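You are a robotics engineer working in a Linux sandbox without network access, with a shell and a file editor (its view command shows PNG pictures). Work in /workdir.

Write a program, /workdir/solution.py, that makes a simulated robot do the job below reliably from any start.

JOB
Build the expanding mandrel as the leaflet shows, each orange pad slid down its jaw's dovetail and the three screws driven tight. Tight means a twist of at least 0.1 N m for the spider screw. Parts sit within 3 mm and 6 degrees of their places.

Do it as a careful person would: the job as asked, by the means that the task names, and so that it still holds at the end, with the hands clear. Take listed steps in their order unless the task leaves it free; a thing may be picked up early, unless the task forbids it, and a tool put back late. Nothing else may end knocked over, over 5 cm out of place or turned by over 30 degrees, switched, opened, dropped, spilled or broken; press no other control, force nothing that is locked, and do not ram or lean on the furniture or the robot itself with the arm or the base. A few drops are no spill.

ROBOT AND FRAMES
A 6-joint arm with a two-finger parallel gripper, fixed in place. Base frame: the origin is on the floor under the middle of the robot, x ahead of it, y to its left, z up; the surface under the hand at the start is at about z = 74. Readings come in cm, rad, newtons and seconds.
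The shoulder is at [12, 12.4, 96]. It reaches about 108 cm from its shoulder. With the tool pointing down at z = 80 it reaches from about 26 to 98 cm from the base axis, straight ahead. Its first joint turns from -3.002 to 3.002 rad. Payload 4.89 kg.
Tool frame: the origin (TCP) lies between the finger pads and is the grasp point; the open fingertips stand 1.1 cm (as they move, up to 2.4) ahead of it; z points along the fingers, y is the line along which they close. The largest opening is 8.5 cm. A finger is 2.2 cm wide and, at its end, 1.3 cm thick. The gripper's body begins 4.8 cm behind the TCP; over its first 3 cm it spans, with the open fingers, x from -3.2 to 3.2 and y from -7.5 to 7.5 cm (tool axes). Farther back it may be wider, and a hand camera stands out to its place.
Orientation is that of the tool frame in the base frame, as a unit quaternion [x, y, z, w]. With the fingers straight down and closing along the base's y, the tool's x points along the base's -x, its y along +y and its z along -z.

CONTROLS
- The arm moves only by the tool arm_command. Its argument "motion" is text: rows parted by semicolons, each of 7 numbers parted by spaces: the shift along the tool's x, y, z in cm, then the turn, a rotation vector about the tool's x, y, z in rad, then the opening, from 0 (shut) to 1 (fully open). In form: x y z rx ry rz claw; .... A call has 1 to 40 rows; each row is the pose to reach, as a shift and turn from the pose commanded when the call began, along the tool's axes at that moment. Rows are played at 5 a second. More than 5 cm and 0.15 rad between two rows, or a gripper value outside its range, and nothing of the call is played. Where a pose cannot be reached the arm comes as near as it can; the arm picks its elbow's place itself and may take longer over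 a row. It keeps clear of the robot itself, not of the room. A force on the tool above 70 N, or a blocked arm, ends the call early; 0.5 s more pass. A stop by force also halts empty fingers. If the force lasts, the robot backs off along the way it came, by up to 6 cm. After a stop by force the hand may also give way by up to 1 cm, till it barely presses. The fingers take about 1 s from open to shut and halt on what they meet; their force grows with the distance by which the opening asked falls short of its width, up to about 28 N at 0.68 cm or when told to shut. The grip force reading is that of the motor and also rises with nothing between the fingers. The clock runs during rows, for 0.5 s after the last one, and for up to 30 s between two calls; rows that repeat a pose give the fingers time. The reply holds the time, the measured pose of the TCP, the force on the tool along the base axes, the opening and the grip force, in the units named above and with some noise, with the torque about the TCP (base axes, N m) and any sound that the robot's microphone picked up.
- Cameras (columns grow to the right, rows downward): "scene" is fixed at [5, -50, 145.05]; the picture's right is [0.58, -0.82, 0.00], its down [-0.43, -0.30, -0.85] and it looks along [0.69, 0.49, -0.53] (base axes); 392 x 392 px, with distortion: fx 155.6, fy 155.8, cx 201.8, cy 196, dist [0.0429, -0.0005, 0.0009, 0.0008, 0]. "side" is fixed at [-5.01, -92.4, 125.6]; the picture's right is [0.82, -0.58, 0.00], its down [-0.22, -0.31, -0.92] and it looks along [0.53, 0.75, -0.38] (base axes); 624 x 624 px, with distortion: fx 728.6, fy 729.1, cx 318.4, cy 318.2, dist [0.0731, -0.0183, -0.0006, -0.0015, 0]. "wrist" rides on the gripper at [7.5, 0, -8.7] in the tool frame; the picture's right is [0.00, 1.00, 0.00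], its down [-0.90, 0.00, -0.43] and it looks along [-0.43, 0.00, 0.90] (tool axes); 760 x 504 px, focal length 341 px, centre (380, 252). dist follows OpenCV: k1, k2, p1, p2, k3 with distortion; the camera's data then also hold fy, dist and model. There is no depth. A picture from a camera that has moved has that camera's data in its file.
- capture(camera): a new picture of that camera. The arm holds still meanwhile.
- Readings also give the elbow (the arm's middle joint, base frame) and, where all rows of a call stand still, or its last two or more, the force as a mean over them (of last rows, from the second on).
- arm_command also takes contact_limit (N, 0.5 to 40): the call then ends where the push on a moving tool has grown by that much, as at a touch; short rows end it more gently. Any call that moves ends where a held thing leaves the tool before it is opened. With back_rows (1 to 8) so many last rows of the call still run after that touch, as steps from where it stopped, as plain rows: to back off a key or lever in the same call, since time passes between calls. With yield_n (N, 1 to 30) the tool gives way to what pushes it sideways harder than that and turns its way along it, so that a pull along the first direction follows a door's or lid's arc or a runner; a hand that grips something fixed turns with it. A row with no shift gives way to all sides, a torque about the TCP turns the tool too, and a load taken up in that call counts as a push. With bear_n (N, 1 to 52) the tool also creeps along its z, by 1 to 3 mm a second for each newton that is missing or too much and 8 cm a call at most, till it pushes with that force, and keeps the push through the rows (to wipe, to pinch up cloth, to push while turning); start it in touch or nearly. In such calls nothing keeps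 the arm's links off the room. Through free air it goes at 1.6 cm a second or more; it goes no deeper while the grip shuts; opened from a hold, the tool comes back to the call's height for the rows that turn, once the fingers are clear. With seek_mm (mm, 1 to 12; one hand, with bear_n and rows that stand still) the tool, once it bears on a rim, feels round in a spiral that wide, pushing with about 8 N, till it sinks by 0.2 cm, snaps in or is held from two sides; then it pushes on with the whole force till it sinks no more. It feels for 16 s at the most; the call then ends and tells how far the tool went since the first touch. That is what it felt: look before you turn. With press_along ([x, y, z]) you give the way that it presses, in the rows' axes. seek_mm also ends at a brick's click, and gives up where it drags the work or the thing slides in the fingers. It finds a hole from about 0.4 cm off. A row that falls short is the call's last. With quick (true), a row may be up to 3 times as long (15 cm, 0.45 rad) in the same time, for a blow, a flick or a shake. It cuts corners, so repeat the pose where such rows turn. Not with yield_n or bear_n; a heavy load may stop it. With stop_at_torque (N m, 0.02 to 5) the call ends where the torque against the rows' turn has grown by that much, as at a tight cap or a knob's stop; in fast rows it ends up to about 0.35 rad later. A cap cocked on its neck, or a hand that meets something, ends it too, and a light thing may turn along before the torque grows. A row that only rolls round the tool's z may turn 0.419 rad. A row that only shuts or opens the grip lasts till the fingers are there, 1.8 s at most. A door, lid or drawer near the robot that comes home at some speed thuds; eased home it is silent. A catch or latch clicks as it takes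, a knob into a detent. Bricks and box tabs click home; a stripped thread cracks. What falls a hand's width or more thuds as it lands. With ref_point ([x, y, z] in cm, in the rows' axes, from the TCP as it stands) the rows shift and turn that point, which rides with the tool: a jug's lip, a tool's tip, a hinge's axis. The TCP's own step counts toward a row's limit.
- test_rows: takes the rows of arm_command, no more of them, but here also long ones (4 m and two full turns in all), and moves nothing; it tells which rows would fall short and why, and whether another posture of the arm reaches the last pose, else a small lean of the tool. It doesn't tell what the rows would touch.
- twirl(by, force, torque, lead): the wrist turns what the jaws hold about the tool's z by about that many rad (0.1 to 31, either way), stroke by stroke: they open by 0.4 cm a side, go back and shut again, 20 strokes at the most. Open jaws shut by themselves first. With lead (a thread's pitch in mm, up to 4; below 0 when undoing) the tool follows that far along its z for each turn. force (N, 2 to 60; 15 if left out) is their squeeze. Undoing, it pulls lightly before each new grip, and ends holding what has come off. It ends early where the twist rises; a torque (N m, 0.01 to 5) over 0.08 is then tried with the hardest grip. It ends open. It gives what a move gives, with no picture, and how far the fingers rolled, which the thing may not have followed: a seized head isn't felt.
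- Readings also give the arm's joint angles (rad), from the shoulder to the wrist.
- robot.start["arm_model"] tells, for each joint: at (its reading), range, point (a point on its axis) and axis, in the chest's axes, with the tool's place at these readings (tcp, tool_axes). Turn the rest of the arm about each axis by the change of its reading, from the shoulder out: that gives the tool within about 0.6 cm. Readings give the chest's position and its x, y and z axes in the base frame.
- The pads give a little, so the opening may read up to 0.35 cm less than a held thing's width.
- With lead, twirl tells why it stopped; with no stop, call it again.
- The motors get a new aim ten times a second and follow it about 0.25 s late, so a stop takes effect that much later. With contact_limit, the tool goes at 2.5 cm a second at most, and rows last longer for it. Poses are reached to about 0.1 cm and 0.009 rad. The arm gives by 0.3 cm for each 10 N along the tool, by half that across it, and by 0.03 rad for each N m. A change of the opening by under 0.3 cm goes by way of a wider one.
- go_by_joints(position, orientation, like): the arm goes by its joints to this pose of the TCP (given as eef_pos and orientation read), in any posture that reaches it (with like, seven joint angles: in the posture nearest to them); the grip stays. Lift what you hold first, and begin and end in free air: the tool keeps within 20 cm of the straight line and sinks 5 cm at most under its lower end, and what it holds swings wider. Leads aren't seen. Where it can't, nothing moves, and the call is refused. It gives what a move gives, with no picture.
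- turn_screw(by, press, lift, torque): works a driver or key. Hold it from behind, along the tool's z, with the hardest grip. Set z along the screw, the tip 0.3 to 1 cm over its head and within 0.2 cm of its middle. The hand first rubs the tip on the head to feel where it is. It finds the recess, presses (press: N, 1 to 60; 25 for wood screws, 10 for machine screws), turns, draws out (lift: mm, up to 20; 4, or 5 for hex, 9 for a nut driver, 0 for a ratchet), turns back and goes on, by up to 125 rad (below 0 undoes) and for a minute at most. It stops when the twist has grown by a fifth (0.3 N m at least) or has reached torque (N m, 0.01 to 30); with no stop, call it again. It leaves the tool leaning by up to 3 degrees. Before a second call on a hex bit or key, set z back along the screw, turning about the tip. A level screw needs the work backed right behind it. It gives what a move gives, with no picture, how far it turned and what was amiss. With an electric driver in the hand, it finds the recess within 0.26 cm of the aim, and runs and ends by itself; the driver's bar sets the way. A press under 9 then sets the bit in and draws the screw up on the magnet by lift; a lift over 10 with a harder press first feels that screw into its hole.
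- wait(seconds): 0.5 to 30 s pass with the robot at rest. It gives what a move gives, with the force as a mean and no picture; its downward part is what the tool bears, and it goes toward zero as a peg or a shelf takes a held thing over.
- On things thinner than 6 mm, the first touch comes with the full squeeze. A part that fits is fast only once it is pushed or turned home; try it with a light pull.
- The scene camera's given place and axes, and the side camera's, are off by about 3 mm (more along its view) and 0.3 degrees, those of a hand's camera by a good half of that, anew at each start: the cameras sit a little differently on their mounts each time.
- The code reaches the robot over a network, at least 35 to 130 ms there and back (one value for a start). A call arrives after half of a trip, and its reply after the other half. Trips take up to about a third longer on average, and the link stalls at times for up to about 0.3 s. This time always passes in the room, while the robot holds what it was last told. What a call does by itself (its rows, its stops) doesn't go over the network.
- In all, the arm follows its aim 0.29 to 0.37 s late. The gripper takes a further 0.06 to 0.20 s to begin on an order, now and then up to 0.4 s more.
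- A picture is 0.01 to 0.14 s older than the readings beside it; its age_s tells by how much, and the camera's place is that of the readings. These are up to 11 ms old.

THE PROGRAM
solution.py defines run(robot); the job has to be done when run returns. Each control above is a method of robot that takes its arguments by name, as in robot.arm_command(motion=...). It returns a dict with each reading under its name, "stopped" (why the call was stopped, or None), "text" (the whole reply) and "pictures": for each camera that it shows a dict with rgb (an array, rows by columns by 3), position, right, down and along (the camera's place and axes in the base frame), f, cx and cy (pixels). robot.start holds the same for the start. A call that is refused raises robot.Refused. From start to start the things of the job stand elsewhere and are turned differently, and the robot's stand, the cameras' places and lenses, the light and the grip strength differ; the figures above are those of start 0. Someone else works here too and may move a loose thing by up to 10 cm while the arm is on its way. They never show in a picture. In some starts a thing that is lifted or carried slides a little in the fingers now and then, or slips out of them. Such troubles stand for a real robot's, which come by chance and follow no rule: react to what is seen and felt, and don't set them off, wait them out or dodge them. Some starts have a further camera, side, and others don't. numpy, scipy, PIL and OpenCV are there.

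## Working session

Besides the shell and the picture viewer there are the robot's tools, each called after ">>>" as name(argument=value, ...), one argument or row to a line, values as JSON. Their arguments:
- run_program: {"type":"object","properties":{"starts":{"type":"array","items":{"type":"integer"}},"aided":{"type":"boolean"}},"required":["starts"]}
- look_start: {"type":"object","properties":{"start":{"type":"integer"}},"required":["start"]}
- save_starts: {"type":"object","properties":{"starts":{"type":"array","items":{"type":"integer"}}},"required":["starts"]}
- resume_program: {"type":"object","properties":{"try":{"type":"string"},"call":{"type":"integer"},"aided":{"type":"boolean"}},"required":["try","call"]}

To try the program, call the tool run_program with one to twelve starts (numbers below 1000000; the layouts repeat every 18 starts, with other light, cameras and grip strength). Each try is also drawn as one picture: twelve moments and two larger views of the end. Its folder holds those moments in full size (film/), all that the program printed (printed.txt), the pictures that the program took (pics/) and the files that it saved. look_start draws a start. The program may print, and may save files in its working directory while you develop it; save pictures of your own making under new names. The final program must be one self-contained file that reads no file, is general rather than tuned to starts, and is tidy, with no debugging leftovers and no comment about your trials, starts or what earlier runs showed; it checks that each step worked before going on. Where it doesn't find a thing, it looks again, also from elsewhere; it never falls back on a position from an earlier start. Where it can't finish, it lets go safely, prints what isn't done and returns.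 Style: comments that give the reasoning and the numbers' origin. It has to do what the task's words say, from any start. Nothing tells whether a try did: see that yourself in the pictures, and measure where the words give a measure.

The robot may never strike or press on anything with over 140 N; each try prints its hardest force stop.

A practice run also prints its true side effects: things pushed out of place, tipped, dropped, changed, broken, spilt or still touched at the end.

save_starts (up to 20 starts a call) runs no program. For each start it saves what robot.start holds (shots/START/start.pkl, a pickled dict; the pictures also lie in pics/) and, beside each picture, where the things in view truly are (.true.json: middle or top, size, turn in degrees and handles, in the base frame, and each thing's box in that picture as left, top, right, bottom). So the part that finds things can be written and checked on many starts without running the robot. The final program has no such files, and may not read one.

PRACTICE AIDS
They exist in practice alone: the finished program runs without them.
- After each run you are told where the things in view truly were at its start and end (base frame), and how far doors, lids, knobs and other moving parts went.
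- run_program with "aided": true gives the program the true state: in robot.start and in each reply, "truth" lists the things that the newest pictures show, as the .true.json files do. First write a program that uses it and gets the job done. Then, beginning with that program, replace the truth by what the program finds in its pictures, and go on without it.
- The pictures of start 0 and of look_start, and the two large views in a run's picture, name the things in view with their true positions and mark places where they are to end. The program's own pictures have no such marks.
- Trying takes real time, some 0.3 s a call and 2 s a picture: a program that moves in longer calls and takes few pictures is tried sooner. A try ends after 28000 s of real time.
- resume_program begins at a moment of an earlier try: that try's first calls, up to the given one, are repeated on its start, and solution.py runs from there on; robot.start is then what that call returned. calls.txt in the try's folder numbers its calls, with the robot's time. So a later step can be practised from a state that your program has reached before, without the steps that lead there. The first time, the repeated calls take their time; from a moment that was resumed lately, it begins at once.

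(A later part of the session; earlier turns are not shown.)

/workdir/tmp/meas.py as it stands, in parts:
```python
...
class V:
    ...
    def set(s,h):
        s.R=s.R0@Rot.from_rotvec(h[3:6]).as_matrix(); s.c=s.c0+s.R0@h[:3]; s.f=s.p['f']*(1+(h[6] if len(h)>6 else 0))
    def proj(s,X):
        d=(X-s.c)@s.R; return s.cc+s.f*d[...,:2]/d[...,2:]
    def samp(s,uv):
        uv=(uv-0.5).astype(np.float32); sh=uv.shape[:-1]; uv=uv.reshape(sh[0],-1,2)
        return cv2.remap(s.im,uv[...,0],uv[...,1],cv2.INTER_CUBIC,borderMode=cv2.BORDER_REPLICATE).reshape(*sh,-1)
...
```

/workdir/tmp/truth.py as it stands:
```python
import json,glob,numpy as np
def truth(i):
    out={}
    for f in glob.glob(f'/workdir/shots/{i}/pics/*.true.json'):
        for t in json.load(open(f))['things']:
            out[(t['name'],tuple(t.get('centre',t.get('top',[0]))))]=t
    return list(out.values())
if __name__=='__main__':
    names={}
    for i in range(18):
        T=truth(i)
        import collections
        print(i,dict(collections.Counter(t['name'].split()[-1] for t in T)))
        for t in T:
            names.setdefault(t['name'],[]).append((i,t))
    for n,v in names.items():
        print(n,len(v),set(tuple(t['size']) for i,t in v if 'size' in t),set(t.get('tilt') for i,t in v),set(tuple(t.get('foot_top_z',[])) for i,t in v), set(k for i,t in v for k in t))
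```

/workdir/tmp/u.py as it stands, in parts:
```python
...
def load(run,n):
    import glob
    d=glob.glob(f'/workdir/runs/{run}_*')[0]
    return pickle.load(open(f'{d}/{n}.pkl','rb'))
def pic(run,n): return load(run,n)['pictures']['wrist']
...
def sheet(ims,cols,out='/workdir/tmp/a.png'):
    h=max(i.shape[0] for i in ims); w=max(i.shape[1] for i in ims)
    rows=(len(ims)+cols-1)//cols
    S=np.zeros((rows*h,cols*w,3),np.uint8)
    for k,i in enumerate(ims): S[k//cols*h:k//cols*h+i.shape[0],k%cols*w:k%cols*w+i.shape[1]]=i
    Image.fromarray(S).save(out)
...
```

>>> run_program(
  starts=[1,2,4,6,7,9,10,12,13,14,15,17],
  aided=true,
)

```text
start 1: the program ran to its end; ended at 18 s after 15 calls; force stops 0; side effects: none; picture: runs/005_start1/film.png
truly, at the start (base frame, cm): mandrel jaw middle [73.1, 17.1, 76.1], turned -112.0 degrees; orange rubber pad middle [47.5, 18.0, 75.7], turned -43.0 degrees; mandrel jaw middle [81.4, 22.7, 76.1], turned -133.0 degrees; orange rubber pad middle [38.0, 29.5, 75.7], turned 158.0 degrees; mandrel jaw middle [92.3, -9.0, 76.1], turned 126.0 degrees; orange rubber pad middle [40.0, 41.6, 75.7], turned -107.0 degrees; mandrel jaw middle [70.7, 4.0, 76.1], turned -53.0 degrees; orange rubber pad middle [41.4, 52.7, 75.7], turned -149.0 degrees; mandrel jaw middle [80.5, -0.1, 76.1], turned -158.0 degrees; orange rubber pad middle [64.4, 39.9, 75.7], turned -5.0 degrees; mandrel jaw middle [56.6, 5.3, 76.1], turned -23.0 degrees; orange rubber pad middle [27.0, 45.0, 75.7], turned 49.0 degrees; green return spring middle [47.5, 29.5, 74.9], turned -77.0 degrees; white spreader cone middle [51.3, 41.7, 76.0], turned -55.0 degrees; blue retaining spider middle [57.5, 60.7, 74.9], turned 89.0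 degrees; spider screw middle [87.0, 22.9, 74.9], turned -64.0 degrees
truly, at the end (base frame, cm): mandrel jaw middle [73.1, 17.1, 76.1], turned -112.0 degrees; orange rubber pad middle [47.5, 18.0, 75.7], turned -43.0 degrees; mandrel jaw middle [81.4, 22.7, 76.1], turned -133.0 degrees; orange rubber pad middle [38.0, 29.5, 75.7], turned 158.0 degrees; mandrel jaw middle [92.3, -9.0, 76.1], turned 126.0 degrees; orange rubber pad middle [40.0, 41.6, 75.7], turned -107.0 degrees; mandrel jaw middle [70.7, 4.0, 76.1], turned -53.0 degrees; orange rubber pad middle [41.4, 52.7, 75.7], turned -149.0 degrees; mandrel jaw middle [80.5, -0.1, 76.1], turned -158.0 degrees; orange rubber pad middle [64.4, 39.9, 75.7], turned -5.0 degrees; mandrel jaw middle [56.6, 5.3, 76.1], turned -23.0 degrees; orange rubber pad middle [27.0, 45.0, 75.7], turned 49.0 degrees; green return spring middle [47.5, 29.5, 74.9], turned -77.0 degrees; white spreader cone middle [51.3, 41.7, 76.0], turned -55.0 degrees; blue retaining spider middle [57.5, 60.7, 74.9], turned 89.0 degrees; spider screw middle [87.0, 22.9, 74.9], turned -64.0 degrees

start 2: the program ran to its end; ended at 16 s after 15 calls; force stops 0; side effects: none; picture: runs/005_start2/film.png
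truly, at the start (base frame, cm): mandrel jaw middle [62.5, 21.8, 76.1], turned 105.0 degrees; orange rubber pad middle [33.4, 54.4, 75.7], turned -152.0 degrees; mandrel jaw middle [89.0, 20.4, 76.1], turned 167.0 degrees; orange rubber pad middle [40.3, 45.1, 75.7], turned -142.0 degrees; mandrel jaw middle [80.1, 21.3, 76.1], turned 153.0 degrees; orange rubber pad middle [51.5, 51.0, 75.7], turned -18.0 degrees; mandrel jaw middle [80.7, 28.0, 76.1], turned 37.0 degrees; orange rubber pad middle [56.4, 62.7, 75.7], turned -98.0 degrees; mandrel jaw middle [82.3, 14.1, 76.1], turned -75.0 degrees; orange rubber pad middle [53.7, 28.8, 75.7], turned -88.0 degrees; mandrel jaw middle [103.2, 14.9, 76.1], turned -144.0 degrees; orange rubber pad middle [46.6, 55.4, 75.7], turned 170.0 degrees; green return spring middle [69.2, 50.0, 74.9], turned -40.0 degrees; white spreader cone middle [60.9, 47.4, 76.0], turned -179.0 degrees; blue retaining spider middle [56.4, 79.1, 74.9], turned -164.0 degrees; spider screw middle [70.2, 67.4, 74.9], turned -165.0 degrees
truly, at the end (base frame, cm): mandrel jaw middle [62.5, 21.8, 76.1], turned 105.0 degrees; orange rubber pad middle [33.4, 54.4, 75.7], turned -152.0 degrees; mandrel jaw middle [89.0, 20.4, 76.1], turned 167.0 degrees; orange rubber pad middle [40.3, 45.1, 75.7], turned -142.0 degrees; mandrel jaw middle [80.1, 21.3, 76.1], turned 153.0 degrees; orange rubber pad middle [51.5, 51.0, 75.7], turned -18.0 degrees; mandrel jaw middle [80.7, 28.0, 76.1], turned 37.0 degrees; orange rubber pad middle [56.4, 62.7, 75.7], turned -98.0 degrees; mandrel jaw middle [82.3, 14.1, 76.1], turned -75.0 degrees; orange rubber pad middle [53.7, 28.8, 75.7], turned -88.0 degrees; mandrel jaw middle [103.2, 14.9, 76.1], turned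 -144.0 degrees; orange rubber pad middle [46.6, 55.4, 75.7], turned 170.0 degrees; green return spring middle [69.2, 50.0, 74.9], turned -40.0 degrees; white spreader cone middle [60.9, 47.4, 76.0], turned -179.0 degrees; blue retaining spider middle [56.4, 79.1, 74.9], turned -164.0 degrees; spider screw middle [70.2, 67.4, 74.9], turned -165.0 degrees

start 4: the program ran to its end; ended at 17 s after 15 calls; force stops 0; side effects: none; picture: runs/005_start4/film.png
truly, at the start (base frame, cm): mandrel jaw middle [81.6, 0.2, 76.1], turned -44.0 degrees; orange rubber pad middle [62.5, 5.7, 75.7], turned 167.0 degrees; mandrel jaw middle [89.2, -3.7, 76.1], turned 73.0 degrees; orange rubber pad middle [30.5, 34.6, 75.7], turned -122.0 degrees; mandrel jaw middle [69.8, 4.5, 76.1], turned -98.0 degrees; orange rubber pad middle [41.7, 22.9, 75.7], turned 95.0 degrees; mandrel jaw middle [75.2, 17.4, 76.1], turned 54.0 degrees; orange rubber pad middle [63.6, 42.3, 75.7], turned 5.0 degrees; mandrel jaw middle [75.0, 3.4, 76.1], turned -111.0 degrees; orange rubber pad middle [31.6, 43.3, 75.7], turned -153.0 degrees; mandrel jaw middle [78.5, -11.5, 76.1], turned 24.0 degrees; orange rubber pad middle [56.6, 52.3, 75.7], turned 173.0 degrees; green return spring middle [50.7, 29.1, 74.9], turned 91.0 degrees; white spreader cone middle [51.6, 40.1, 76.0], turned -59.0 degrees; blue retaining spider middle [45.1, 56.2, 74.9], turned 175.0 degrees; spider screw middle [53.5, 9.4, 74.9], turned 121.0 degrees
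truly, at the end (base frame, cm): mandrel jaw middle [81.6, 0.2, 76.1], turned -44.0 degrees; orange rubber pad middle [62.5, 5.7, 75.7], turned 167.0 degrees; mandrel jaw middle [89.2, -3.7, 76.1], turned 73.0 degrees; orange rubber pad middle [30.5, 34.6, 75.7], turned -122.0 degrees; mandrel jaw middle [69.8, 4.5, 76.1], turned -98.0 degrees; orange rubber pad middle [41.7, 22.9, 75.7], turned 95.0 degrees; mandrel jaw middle [75.2, 17.4, 76.1], turned 54.0 degrees; orange rubber pad middle [63.6, 42.3, 75.7], turned 5.0 degrees; mandrel jaw middle [75.0, 3.4, 76.1], turned -111.0 degrees; orange rubber pad middle [31.6, 43.3, 75.7], turned -153.0 degrees; mandrel jaw middle [78.5, -11.5, 76.1], turned 24.0 degrees; orange rubber pad middle [56.6, 52.3, 75.7], turned 173.0 degrees; green return spring middle [50.7, 29.1, 74.9], turned 91.0 degrees; white spreader cone middle [51.6, 40.1, 76.0], turned -59.0 degrees; blue retaining spider middle [45.1, 56.2, 74.9], turned 175.0 degrees; spider screw middle [53.5, 9.4, 74.9], turned 121.0 degrees

start 6: the program ran to its end; ended at 16 s after 15 calls; force stops 0; side effects: none; picture: runs/005_start6/film.png
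truly, at the start (base frame, cm): mandrel jaw middle [85.9, 10.8, 76.1], turned -129.0 degrees; orange rubber pad middle [54.4, 32.3, 75.7], turned 17.0 degrees; mandrel jaw middle [77.3, 8.7, 76.1], turned 162.0 degrees; orange rubber pad middle [65.1, 56.6, 75.7], turned -175.0 degrees; mandrel jaw middle [85.2, 26.2, 76.1], turned 124.0 degrees; orange rubber pad middle [52.8, 41.6, 75.7], turned -13.0 degrees; mandrel jaw middle [95.8, -8.4, 76.1], turned -72.0 degrees; orange rubber pad middle [81.2, 18.6, 75.7], turned -5.0 degrees; mandrel jaw middle [85.7, -1.8, 76.1], turned 42.0 degrees; orange rubber pad middle [45.5, 38.7, 75.7], turned -68.0 degrees; mandrel jaw middle [93.2, 0.8, 76.1], turned -101.0 degrees; orange rubber pad middle [58.6, 20.4, 75.7], turned 133.0 degrees; green return spring middle [85.8, 17.5, 74.9], turned 127.0 degrees; white spreader cone middle [67.4, 41.8, 76.0], turned -56.0 degrees; blue retaining spider middle [51.1, 52.8, 74.9], turned -180.0 degrees; spider screw middle [61.4, 51.5, 74.9], turned 123.0 degrees
truly, at the end (base frame, cm): mandrel jaw middle [85.9, 10.8, 76.1], turned -129.0 degrees; orange rubber pad middle [54.4, 32.3, 75.7], turned 17.0 degrees; mandrel jaw middle [77.3, 8.7, 76.1], turned 162.0 degrees; orange rubber pad middle [65.1, 56.6, 75.7], turned -175.0 degrees; mandrel jaw middle [85.2, 26.2, 76.1], turned 124.0 degrees; orange rubber pad middle [52.8, 41.6, 75.7], turned -13.0 degrees; mandrel jaw middle [95.8, -8.4, 76.1], turned -72.0 degrees; orange rubber pad middle [81.2, 18.6, 75.7], turned -5.0 degrees; mandrel jaw middle [85.7, -1.8, 76.1], turned 42.0 degrees; orange rubber pad middle [45.5, 38.7, 75.7], turned -68.0 degrees; mandrel jaw middle [93.2, 0.8, 76.1], turned -101.0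 degrees; orange rubber pad middle [58.6, 20.4, 75.7], turned 133.0 degrees; green return spring middle [85.8, 17.5, 74.9], turned 127.0 degrees; white spreader cone middle [67.4, 41.8, 76.0], turned -56.0 degrees; blue retaining spider middle [51.1, 52.8, 74.9], turned -180.0 degrees; spider screw middle [61.4, 51.5, 74.9], turned 123.0 degrees

start 7: the program ran to its end; ended at 16 s after 15 calls; force stops 0; side effects: none; picture: runs/005_start7/film.png
truly, at the start (base frame, cm): mandrel jaw middle [99.2, 3.1, 76.1], turned -99.0 degrees; orange rubber pad middle [67.4, 5.7, 75.7], turned -25.0 degrees; mandrel jaw middle [100.4, -5.5, 76.1], turned -26.0 degrees; orange rubber pad middle [54.0, 25.9, 75.7], turned -71.0 degrees; mandrel jaw middle [82.3, -5.9, 76.1], turned 72.0 degrees; orange rubber pad middle [52.5, 33.2, 75.7], turned 53.0 degrees; mandrel jaw middle [95.9, 22.8, 76.1], turned -75.0 degrees; orange rubber pad middle [53.7, 20.3, 75.7], turned 1.0 degrees; mandrel jaw middle [84.9, 20.9, 76.1], turned 180.0 degrees; orange rubber pad middle [34.9, 43.7, 75.7], turned -27.0 degrees; mandrel jaw middle [76.7, 2.7, 76.1], turned 115.0 degrees; orange rubber pad middle [55.1, 47.9, 75.7], turned -9.0 degrees; green return spring middle [44.9, 34.1, 74.9], turned -28.0 degrees; white spreader cone middle [72.7, 44.2, 76.0], turned 1.0 degrees; blue retaining spider middle [43.9, 56.5, 74.9], turned -98.0 degrees; spider screw middle [76.2, 28.2, 74.4], turned -74.0 degrees
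truly, at the end (base frame, cm): mandrel jaw middle [99.2, 3.1, 76.1], turned -99.0 degrees; orange rubber pad middle [67.4, 5.7, 75.7], turned -25.0 degrees; mandrel jaw middle [100.4, -5.5, 76.1], turned -26.0 degrees; orange rubber pad middle [54.0, 25.9, 75.7], turned -71.0 degrees; mandrel jaw middle [82.3, -5.9, 76.1], turned 72.0 degrees; orange rubber pad middle [52.5, 33.2, 75.7], turned 53.0 degrees; mandrel jaw middle [95.9, 22.8, 76.1], turned -75.0 degrees; orange rubber pad middle [53.7, 20.3, 75.7], turned 1.0 degrees; mandrel jaw middle [84.9, 20.9, 76.1], turned 180.0 degrees; orange rubber pad middle [34.9, 43.7, 75.7], turned -27.0 degrees; mandrel jaw middle [76.7, 2.7, 76.1], turned 115.0 degrees; orange rubber pad middle [55.1, 47.9, 75.7], turned -9.0 degrees; green return spring middle [44.9, 34.1, 74.9], turned -28.0 degrees; white spreader cone middle [72.7, 44.2, 76.0], turned 1.0 degrees; blue retaining spider middle [43.9, 56.5, 74.9], turned -98.0 degrees; spider screw middle [76.2, 28.2, 74.4], turned -74.0 degrees

start 9: the program ran to its end; ended at 17 s after 15 calls; force stops 0; side effects: none; picture: runs/005_start9/film.png
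truly, at the start (base frame, cm): mandrel jaw middle [90.2, 9.0, 76.1], turned -31.0 degrees; orange rubber pad middle [50.7, 25.6, 75.7], turned -99.0 degrees; mandrel jaw middle [79.4, 2.0, 76.1], turned -9.0 degrees; orange rubber pad middle [29.6, 51.5, 75.7], turned -1.0 degrees; mandrel jaw middle [86.5, -2.0, 76.1], turned 178.0 degrees; orange rubber pad middle [33.2, 44.0, 75.7], turned -59.0 degrees; mandrel jaw middle [77.6, 21.8, 76.1], turned 66.0 degrees; orange rubber pad middle [52.3, 36.5, 75.7], turned -147.0 degrees; mandrel jaw middle [81.7, 14.1, 76.1], turned -58.0 degrees; orange rubber pad middle [41.8, 39.6, 75.7], turned 1.0 degrees; mandrel jaw middle [100.3, 4.0, 76.1], turned 77.0 degrees; orange rubber pad middle [41.9, 33.7, 75.7], turned -75.0 degrees; green return spring middle [67.7, 12.7, 74.9], turned -139.0 degrees; white spreader cone middle [64.5, 51.7, 76.0], turned 91.0 degrees; blue retaining spider middle [46.8, 54.8, 74.9], turned 86.0 degrees; spider screw middle [60.0, 40.0, 74.9], turned 100.0 degrees
truly, at the end (base frame, cm): mandrel jaw middle [90.2, 9.0, 76.1], turned -31.0 degrees; orange rubber pad middle [50.7, 25.6, 75.7], turned -99.0 degrees; mandrel jaw middle [79.4, 2.0, 76.1], turned -9.0 degrees; orange rubber pad middle [29.6, 51.5, 75.7], turned -1.0 degrees; mandrel jaw middle [86.5, -2.0, 76.1], turned 178.0 degrees; orange rubber pad middle [33.2, 44.0, 75.7], turned -59.0 degrees; mandrel jaw middle [77.6, 21.8, 76.1], turned 66.0 degrees; orange rubber pad middle [52.3, 36.5, 75.7], turned -147.0 degrees; mandrel jaw middle [81.7, 14.1, 76.1], turned -58.0 degrees; orange rubber pad middle [41.8, 39.6, 75.7], turned 1.0 degrees; mandrel jaw middle [100.3, 4.0, 76.1], turned 77.0 degrees; orange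 rubber pad middle [41.9, 33.7, 75.7], turned -75.0 degrees; green return spring middle [67.7, 12.7, 74.9], turned -139.0 degrees; white spreader cone middle [64.5, 51.7, 76.0], turned 91.0 degrees; blue retaining spider middle [46.8, 54.8, 74.9], turned 86.0 degrees; spider screw middle [60.0, 40.0, 74.9], turned 100.0 degrees

start 10: the program ran to its end; ended at 16 s after 15 calls; force stops 0; side effects: none; picture: runs/005_start10/film.png
truly, at the start (base frame, cm): mandrel jaw middle [34.6, -64.8, 76.1], turned 118.0 degrees; orange rubber pad middle [32.1, -24.2, 75.7], turned 156.0 degrees; mandrel jaw middle [37.2, -56.8, 76.1], turned 82.0 degrees; orange rubber pad middle [40.4, -5.0, 75.7], turned -79.0 degrees; mandrel jaw middle [65.6, -54.5, 76.1], turned -152.0 degrees; orange rubber pad middle [46.5, 1.2, 75.7], turned -81.0 degrees; mandrel jaw middle [51.1, -40.7, 76.1], turned 171.0 degrees; orange rubber pad middle [50.0, -20.2, 75.7], turned 43.0 degrees; mandrel jaw middle [42.6, -47.5, 76.1], turned 177.0 degrees; orange rubber pad middle [34.1, -12.8, 75.7], turned 120.0 degrees; mandrel jaw middle [46.3, -63.2, 76.1], turned -157.0 degrees; orange rubber pad middle [55.9, -22.7, 75.7], turned -46.0 degrees; green return spring middle [61.3, -5.4, 74.9], turned 134.0 degrees; white spreader cone middle [53.8, -11.0, 76.0], turned -90.0 degrees; blue retaining spider middle [67.0, 8.3, 74.9], turned 130.0 degrees; spider screw middle [60.9, -40.5, 74.9], turned 168.0 degrees
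truly, at the end (base frame, cm): mandrel jaw middle [34.6, -64.8, 76.1], turned 118.0 degrees; orange rubber pad middle [32.1, -24.2, 75.7], turned 156.0 degrees; mandrel jaw middle [37.2, -56.8, 76.1], turned 82.0 degrees; orange rubber pad middle [40.4, -5.0, 75.7], turned -79.0 degrees; mandrel jaw middle [65.6, -54.5, 76.1], turned -152.0 degrees; orange rubber pad middle [46.5, 1.2, 75.7], turned -81.0 degrees; mandrel jaw middle [51.1, -40.7, 76.1], turned 171.0 degrees; orange rubber pad middle [50.0, -20.2, 75.7], turned 43.0 degrees; mandrel jaw middle [42.6, -47.5, 76.1], turned 177.0 degrees; orange rubber pad middle [34.1, -12.8, 75.7], turned 120.0 degrees; mandrel jaw middle [46.3, -63.2, 76.1], turned -157.0 degrees; orange rubber pad middle [55.9, -22.7, 75.7], turned -46.0 degrees; green return spring middle [61.3, -5.4, 74.9], turned 134.0 degrees; white spreader cone middle [53.8, -11.0, 76.0], turned -90.0 degrees; blue retaining spider middle [67.0, 8.3, 74.9], turned 130.0 degrees; spider screw middle [60.9, -40.5, 74.9], turned 168.0 degrees

start 12: the program ran to its end; ended at 17 s after 15 calls; force stops 0; side effects: none; picture: runs/005_start12/film.png
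truly, at the start (base frame, cm): mandrel jaw middle [38.0, 20.7, 76.1], turned 87.0 degrees; orange rubber pad middle [42.2, 45.8, 75.7], turned 25.0 degrees; mandrel jaw middle [90.6, -14.4, 76.1], turned 12.0 degrees; orange rubber pad middle [41.2, 38.4, 75.7], turned -3.0 degrees; mandrel jaw middle [72.2, -14.6, 76.1], turned 162.0 degrees; orange rubber pad middle [33.2, 26.3, 75.7], turned 5.0 degrees; mandrel jaw middle [79.0, -9.0, 76.1], turned 80.0 degrees; orange rubber pad middle [70.4, 8.8, 75.7], turned -82.0 degrees; mandrel jaw middle [72.2, -3.0, 76.1], turned 125.0 degrees; orange rubber pad middle [30.5, 34.5, 75.7], turned -164.0 degrees; mandrel jaw middle [61.5, -3.0, 76.1], turned 59.0 degrees; orange rubber pad middle [59.5, 49.0, 75.7], turned -148.0 degrees; green return spring middle [59.4, 27.5, 74.9], turned 97.0 degrees; white spreader cone middle [54.9, 34.9, 76.0], turned 180.0 degrees; blue retaining spider middle [28.1, 51.3, 74.9], turned -125.0 degrees; spider screw middle [74.7, 2.6, 74.9], turned 70.0 degrees
truly, at the end (base frame, cm): mandrel jaw middle [38.0, 20.7, 76.1], turned 87.0 degrees; orange rubber pad middle [42.2, 45.8, 75.7], turned 25.0 degrees; mandrel jaw middle [90.6, -14.4, 76.1], turned 12.0 degrees; orange rubber pad middle [41.2, 38.4, 75.7], turned -3.0 degrees; mandrel jaw middle [72.2, -14.6, 76.1], turned 162.0 degrees; orange rubber pad middle [33.2, 26.3, 75.7], turned 5.0 degrees; mandrel jaw middle [79.0, -9.0, 76.1], turned 80.0 degrees; orange rubber pad middle [70.4, 8.8, 75.7], turned -82.0 degrees; mandrel jaw middle [72.2, -3.0, 76.1], turned 125.0 degrees; orange rubber pad middle [30.5, 34.5, 75.7], turned -164.0 degrees; mandrel jaw middle [61.5, -3.0, 76.1], turned 59.0 degrees; orange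 rubber pad middle [59.5, 49.0, 75.7], turned -148.0 degrees; green return spring middle [59.4, 27.5, 74.9], turned 97.0 degrees; white spreader cone middle [54.9, 34.9, 76.0], turned 180.0 degrees; blue retaining spider middle [28.1, 51.3, 74.9], turned -125.0 degrees; spider screw middle [74.7, 2.6, 74.9], turned 70.0 degrees

start 13: the program ran to its end; ended at 17 s after 15 calls; force stops 0; side effects: none; picture: runs/005_start13/film.png
truly, at the start (base frame, cm): mandrel jaw middle [13.6, 54.4, 76.1], turned 12.0 degrees; orange rubber pad middle [2.1, 59.6, 75.7], turned -136.0 degrees; mandrel jaw middle [59.1, 68.3, 76.1], turned 42.0 degrees; orange rubber pad middle [-3.1, 63.4, 75.7], turned 142.0 degrees; mandrel jaw middle [50.5, 88.3, 76.1], turned 171.0 degrees; orange rubber pad middle [-13.8, 70.7, 75.7], turned -63.0 degrees; mandrel jaw middle [52.9, 70.7, 76.1], turned 93.0 degrees; orange rubber pad middle [-18.5, 64.7, 75.7], turned -42.0 degrees; mandrel jaw middle [35.6, 56.6, 76.1], turned -48.0 degrees; orange rubber pad middle [-11.0, 58.4, 75.7], turned 31.0 degrees; mandrel jaw middle [43.4, 67.3, 76.1], turned -16.0 degrees; orange rubber pad middle [7.0, 60.9, 75.7], turned -125.0 degrees; green return spring middle [31.6, 77.8, 74.9], turned 153.0 degrees; white spreader cone middle [-1.7, 78.6, 76.0], turned -97.0 degrees; blue retaining spider middle [-23.5, 83.2, 74.9], turned 1.0 degrees; spider screw middle [29.8, 71.1, 74.9], turned -120.0 degrees
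truly, at the end (base frame, cm): mandrel jaw middle [13.6, 54.4, 76.1], turned 12.0 degrees; orange rubber pad middle [2.1, 59.6, 75.7], turned -136.0 degrees; mandrel jaw middle [59.1, 68.3, 76.1], turned 42.0 degrees; orange rubber pad middle [-3.1, 63.4, 75.7], turned 142.0 degrees; mandrel jaw middle [50.5, 88.3, 76.1], turned 171.0 degrees; orange rubber pad middle [-13.8, 70.7, 75.7], turned -63.0 degrees; mandrel jaw middle [52.9, 70.7, 76.1], turned 93.0 degrees; orange rubber pad middle [-18.5, 64.7, 75.7], turned -42.0 degrees; mandrel jaw middle [35.6, 56.6, 76.1], turned -48.0 degrees; orange rubber pad middle [-11.0, 58.4, 75.7], turned 31.0 degrees; mandrel jaw middle [43.4, 67.3, 76.1], turned -16.0 degrees; orange rubber pad middle [7.0, 60.9, 75.7], turned -125.0 degrees; green return spring middle [31.6, 77.8, 74.9], turned 153.0 degrees; white spreader cone middle [-1.7, 78.6, 76.0], turned -97.0 degrees; blue retaining spider middle [-23.5, 83.2, 74.9], turned 1.0 degrees; spider screw middle [29.8, 71.1, 74.9], turned -120.0 degrees

start 14: the program ran to its end; ended at 17 s after 15 calls; force stops 0; side effects: none; picture: runs/005_start14/film.png
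truly, at the start (base frame, cm): mandrel jaw middle [47.0, 72.2, 76.1], turned -115.0 degrees; orange rubber pad middle [11.1, 70.0, 75.7], turned 132.0 degrees; mandrel jaw middle [48.7, 94.0, 76.1], turned -98.0 degrees; orange rubber pad middle [2.4, 69.2, 75.7], turned -101.0 degrees; mandrel jaw middle [43.9, 77.8, 76.1], turned 17.0 degrees; orange rubber pad middle [-2.6, 63.9, 75.7], turned -66.0 degrees; mandrel jaw middle [18.4, 78.1, 76.1], turned -128.0 degrees; orange rubber pad middle [-11.4, 68.6, 75.7], turned -11.0 degrees; mandrel jaw middle [54.9, 68.2, 76.1], turned -71.0 degrees; orange rubber pad middle [15.2, 66.3, 75.7], turned 62.0 degrees; mandrel jaw middle [61.5, 59.9, 76.1], turned 168.0 degrees; orange rubber pad middle [-6.3, 73.3, 75.7], turned -91.0 degrees; green return spring middle [18.2, 57.1, 74.9], turned -52.0 degrees; white spreader cone middle [12.8, 85.6, 76.0], turned -19.0 degrees; blue retaining spider middle [-11.7, 93.0, 74.9], turned -29.0 degrees; spider screw middle [-4.3, 83.1, 74.9], turned -132.0 degrees
truly, at the end (base frame, cm): mandrel jaw middle [47.0, 72.2, 76.1], turned -115.0 degrees; orange rubber pad middle [11.1, 70.0, 75.7], turned 132.0 degrees; mandrel jaw middle [48.7, 94.0, 76.1], turned -98.0 degrees; orange rubber pad middle [2.4, 69.2, 75.7], turned -101.0 degrees; mandrel jaw middle [43.9, 77.8, 76.1], turned 17.0 degrees; orange rubber pad middle [-2.6, 63.9, 75.7], turned -66.0 degrees; mandrel jaw middle [18.4, 78.1, 76.1], turned -128.0 degrees; orange rubber pad middle [-11.4, 68.6, 75.7], turned -11.0 degrees; mandrel jaw middle [54.9, 68.2, 76.1], turned -71.0 degrees; orange rubber pad middle [15.2, 66.3, 75.7], turned 62.0 degrees; mandrel jaw middle [61.5, 59.9, 76.1], turned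 168.0 degrees; orange rubber pad middle [-6.3, 73.3, 75.7], turned -91.0 degrees; green return spring middle [18.2, 57.1, 74.9], turned -52.0 degrees; white spreader cone middle [12.8, 85.6, 76.0], turned -19.0 degrees; blue retaining spider middle [-11.7, 93.0, 74.9], turned -29.0 degrees; spider screw middle [-4.3, 83.1, 74.9], turned -132.0 degrees
STOP None ['out of reach, approached as far as the arm can: row 4 (row 4: joint 3 at its end (1 is at the shoulder); short by 1.6 cm and 0.0 rad)']

start 15: the program ran to its end; ended at 16 s after 15 calls; force stops 0; side effects: none; picture: runs/005_start15/film.png
truly, at the start (base frame, cm): mandrel jaw middle [82.1, 14.7, 76.1], turned -175.0 degrees; orange rubber pad middle [56.2, 31.6, 75.7], turned -135.0 degrees; mandrel jaw middle [89.4, 11.1, 76.1], turned -101.0 degrees; orange rubber pad middle [46.6, 53.8, 75.7], turned -29.0 degrees; mandrel jaw middle [82.4, 9.0, 76.1], turned -36.0 degrees; orange rubber pad middle [35.9, 53.4, 75.7], turned -6.0 degrees; mandrel jaw middle [68.4, 15.7, 76.1], turned 136.0 degrees; orange rubber pad middle [75.1, 14.2, 75.7], turned 156.0 degrees; mandrel jaw middle [108.6, 12.0, 76.1], turned -126.0 degrees; orange rubber pad middle [48.5, 38.2, 75.7], turned -108.0 degrees; mandrel jaw middle [95.2, 7.5, 76.1], turned -86.0 degrees; orange rubber pad middle [49.6, 61.5, 75.7], turned -39.0 degrees; green return spring middle [84.2, 22.4, 74.9], turned -178.0 degrees; white spreader cone middle [64.5, 50.6, 76.0], turned -28.0 degrees; blue retaining spider middle [64.6, 70.2, 74.9], turned -158.0 degrees; spider screw middle [61.3, 23.0, 74.9], turned 155.0 degrees
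truly, at the end (base frame, cm): mandrel jaw middle [82.1, 14.7, 76.1], turned -175.0 degrees; orange rubber pad middle [56.2, 31.6, 75.7], turned -135.0 degrees; mandrel jaw middle [89.4, 11.1, 76.1], turned -101.0 degrees; orange rubber pad middle [46.6, 53.8, 75.7], turned -29.0 degrees; mandrel jaw middle [82.4, 9.0, 76.1], turned -36.0 degrees; orange rubber pad middle [35.9, 53.4, 75.7], turned -6.0 degrees; mandrel jaw middle [68.4, 15.7, 76.1], turned 136.0 degrees; orange rubber pad middle [75.1, 14.2, 75.7], turned 156.0 degrees; mandrel jaw middle [108.6, 12.0, 76.1], turned -126.0 degrees; orange rubber pad middle [48.5, 38.2, 75.7], turned -108.0 degrees; mandrel jaw middle [95.2, 7.5, 76.1], turned -86.0 degrees; orange rubber pad middle [49.6, 61.5, 75.7], turned -39.0 degrees; green return spring middle [84.2, 22.4, 74.9], turned -178.0 degrees; white spreader cone middle [64.5, 50.6, 76.0], turned -28.0 degrees; blue retaining spider middle [64.6, 70.2, 74.9], turned -158.0 degrees; spider screw middle [61.3, 23.0, 74.9], turned 155.0 degrees

start 17: the program ran to its end; ended at 16 s after 15 calls; force stops 0; side effects: none; picture: runs/005_start17/film.png
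truly, at the start (base frame, cm): mandrel jaw middle [88.0, 3.4, 76.1], turned -163.0 degrees; orange rubber pad middle [55.2, 24.3, 75.7], turned -152.0 degrees; mandrel jaw middle [72.2, -1.6, 76.1], turned -100.0 degrees; orange rubber pad middle [38.4, 33.6, 75.7], turned 175.0 degrees; mandrel jaw middle [91.1, -18.6, 76.1], turned -113.0 degrees; orange rubber pad middle [68.5, 27.2, 75.7], turned -117.0 degrees; mandrel jaw middle [65.3, 3.0, 76.1], turned -28.0 degrees; orange rubber pad middle [56.9, 31.2, 75.7], turned -71.0 degrees; mandrel jaw middle [81.5, -10.1, 76.1], turned -49.0 degrees; orange rubber pad middle [45.7, 26.9, 75.7], turned 115.0 degrees; mandrel jaw middle [86.8, 10.6, 76.1], turned -16.0 degrees; orange rubber pad middle [37.3, 41.1, 75.7], turned -136.0 degrees; green return spring middle [74.4, 25.3, 74.9], turned -104.0 degrees; white spreader cone middle [71.9, 37.3, 76.0], turned 82.0 degrees; blue retaining spider middle [54.8, 52.7, 74.9], turned -56.0 degrees; spider screw middle [90.2, -8.4, 74.9], turned -80.0 degrees
truly, at the end (base frame, cm): mandrel jaw middle [88.0, 3.4, 76.1], turned -163.0 degrees; orange rubber pad middle [55.2, 24.3, 75.7], turned -152.0 degrees; mandrel jaw middle [72.2, -1.6, 76.1], turned -100.0 degrees; orange rubber pad middle [38.4, 33.6, 75.7], turned 175.0 degrees; mandrel jaw middle [91.1, -18.6, 76.1], turned -113.0 degrees; orange rubber pad middle [68.5, 27.2, 75.7], turned -117.0 degrees; mandrel jaw middle [65.3, 3.0, 76.1], turned -28.0 degrees; orange rubber pad middle [56.9, 31.2, 75.7], turned -71.0 degrees; mandrel jaw middle [81.5, -10.1, 76.1], turned -49.0 degrees; orange rubber pad middle [45.7, 26.9, 75.7], turned 115.0 degrees; mandrel jaw middle [86.8, 10.6, 76.1],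 turned -16.0 degrees; orange rubber pad middle [37.3, 41.1, 75.7], turned -136.0 degrees; green return spring middle [74.4, 25.3, 74.9], turned -104.0 degrees; white spreader cone middle [71.9, 37.3, 76.0], turned 82.0 degrees; blue retaining spider middle [54.8, 52.7, 74.9], turned -56.0 degrees; spider screw middle [90.2, -8.4, 74.9], turned -80.0 degrees
```

```bash
ls /workdir/runs
```

```text
002_start0
003_start0
004_start0
005_start1
005_start10
005_start12
005_start13
005_start14
005_start15
005_start17
005_start2
005_start4
005_start6
005_start7
005_start9
```

```bash
cd /workdir
cd tmp; cat >> u.py <<'E'
def L(d,n): return pickle.load(open(f'/workdir/runs/{d}/{n}.pkl','rb'))
E
python3 -c "
from u import *
from truth import truth
for i in (0,5,14):
    m=pickle.load(open(f'../shots/{i}/start.pkl','rb'))['arm_model']; P=np.array(m['point']);A=np.array(m['axis'])
    n=A[1]; f=lambda v:np.linalg.norm(v-n*(v@n))
    print(f(P[3]-P[1]),f(P[4]-P[3]),(P[5]-P[0])@n,(P[6]-P[5])@A[5],(np.array(m['tcp'])-P[5])@A[6],P[0],P[1][2],m['range'])
for i in range(18): print(i,sorted([(round(float(np.hypot(t['centre'][0]-6,t['centre'][1]))),t['name'].split()[-1]) for t in truth(i)])[-3:],min(round(float(np.hypot(t['centre'][0]-6,t['centre'][1]))) for t in truth(i)))
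sheet([L(f'005_start{i}',n)['pictures']['wrist']['rgb'] for i,n in [(15,'high'),(12,'high'),(15,'s0'),(10,'s1')]],2)
"
```

```text
42.50223055564666 39.198941209716956 13.399203 -10.004269999999998 24.204286999999997 [6. 0. 0.] 0.0 [[-2.96706, 2.96706], [-1.65806, 1.95477], [0.0, 0.0], [0.03491, 2.86234], [-1.15192, 4.76475], [-2.96706, 2.96706], [-3.05433, 3.05433]]
42.49695995830824 39.19339982976397 13.403224000000003 -10.003866999999998 24.210898 [6. 0. 0.] 0.0 [[-2.96706, 2.96706], [-1.65806, 1.95477], [0.0, 0.0], [0.03491, 2.86234], [-1.15192, 4.76475], [-2.96706, 2.96706], [-3.05433, 3.05433]]
42.495982219658934 39.19445249745135 13.405700999999999 -10.004639999999998 24.204662999999996 [6. 0. 0.] 0.0 [[-2.96706, 2.96706], [-1.65806, 1.95477], [0.0, 0.0], [0.03491, 2.86234], [-1.15192, 4.76475], [-2.96706, 2.96706], [-3.05433, 3.05433]]
0 [(63, 'cone'), (67, 'jaw'), (69, 'jaw')] 33
1 [(80, 'spider'), (84, 'screw'), (87, 'jaw')] 44
2 [(93, 'screw'), (94, 'spider'), (98, 'jaw')] 56
3 [(78, 'jaw'), (81, 'jaw'), (83, 'spring')] 51
4 [(73, 'pad'), (76, 'jaw'), (83, 'jaw')] 42
5 [(85, 'pad'), (89, 'jaw'), (90, 'jaw')] 54
6 [(83, 'jaw'), (87, 'jaw'), (90, 'jaw')] 55
7 [(93, 'jaw'), (93, 'jaw'), (95, 'jaw')] 52
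8 [(76, 'jaw'), (80, 'spider'), (88, 'jaw')] 47
9 [(81, 'jaw'), (85, 'jaw'), (94, 'jaw')] 49
10 [(71, 'jaw'), (75, 'jaw'), (81, 'jaw')] 31
11 [(81, 'jaw'), (88, 'cone'), (88, 'jaw')] 54
12 [(73, 'pad'), (74, 'jaw'), (86, 'jaw')] 38
13 [(87, 'jaw'), (88, 'spider'), (99, 'jaw')] 55
14 [(87, 'jaw'), (95, 'spider'), (103, 'jaw')] 58
15 [(90, 'jaw'), (91, 'spider'), (103, 'jaw')] 57
16 [(78, 'jaw'), (82, 'jaw'), (96, 'jaw')] 45
17 [(82, 'jaw'), (85, 'screw'), (87, 'jaw')] 47
```

View /workdir/tmp/a.png

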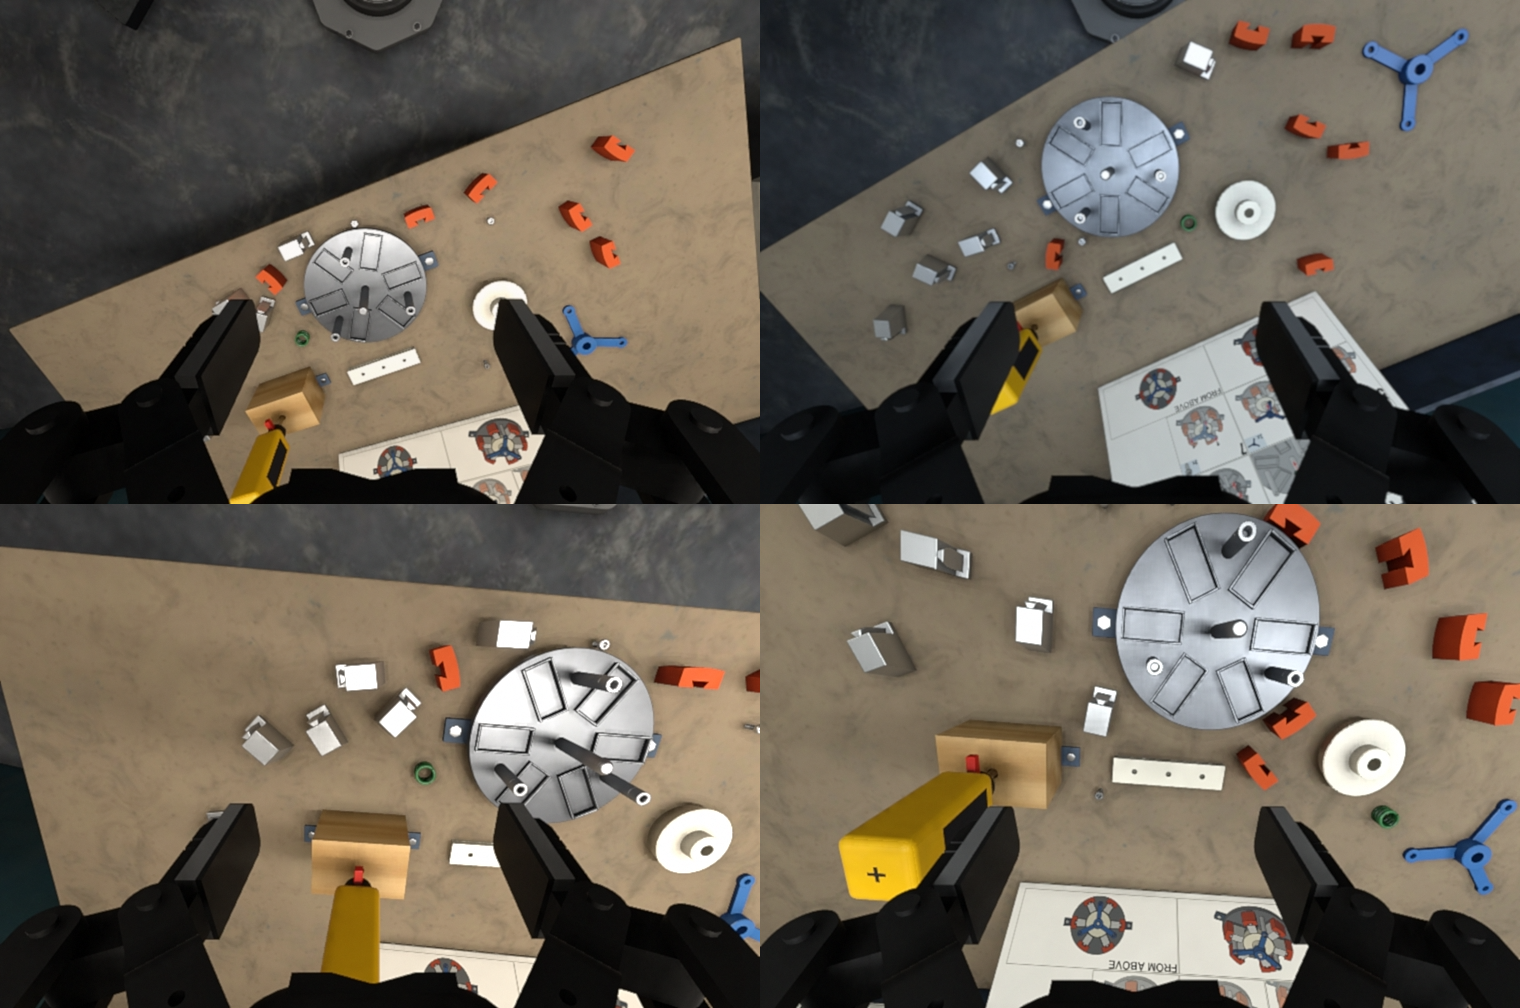

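```bash
cd /workdir
cd tmp; cat > m6.py <<'E'
from meas import *
P=pickle.load(open('P4.pkl','rb')); h=np.array([P[k] for k in ['hx','hy','hz','ha','hb','hc','hf']])
def ortho(n,o,ex,ey,W,Hh,s):
    v=V(pic('004',n)); v.set(h)
    X=np.array(o,float)+np.array(ex)*((np.arange(W*s)+.5)/s)[None,:,None]+np.array(ey)*((np.arange(Hh*s)+.5)/s)[:,None,None]
    im=np.clip(v.samp(v.proj(X)),0,255).astype(np.uint8)
    im[::s,::4]=(0,255,0); im[::4,::s]=(0,255,0); im[::5*s]=(0,255,0); im[:,::5*s]=(0,255,0)
    return im
if __name__=='__main__':
    sheet([ortho('drivero0',[63,-25,100],[0,-1,0],[0,0,-1],20,27,25),ortho('drivero1',[55,-32,100],[1,0,0],[0,0,-1],20,27,25),ortho('drivero0',[50,-15,80],[1,0,0],[0,-1,0],25,27,25)],3)
E
python3 m6.py
```

```text
(no output)
```

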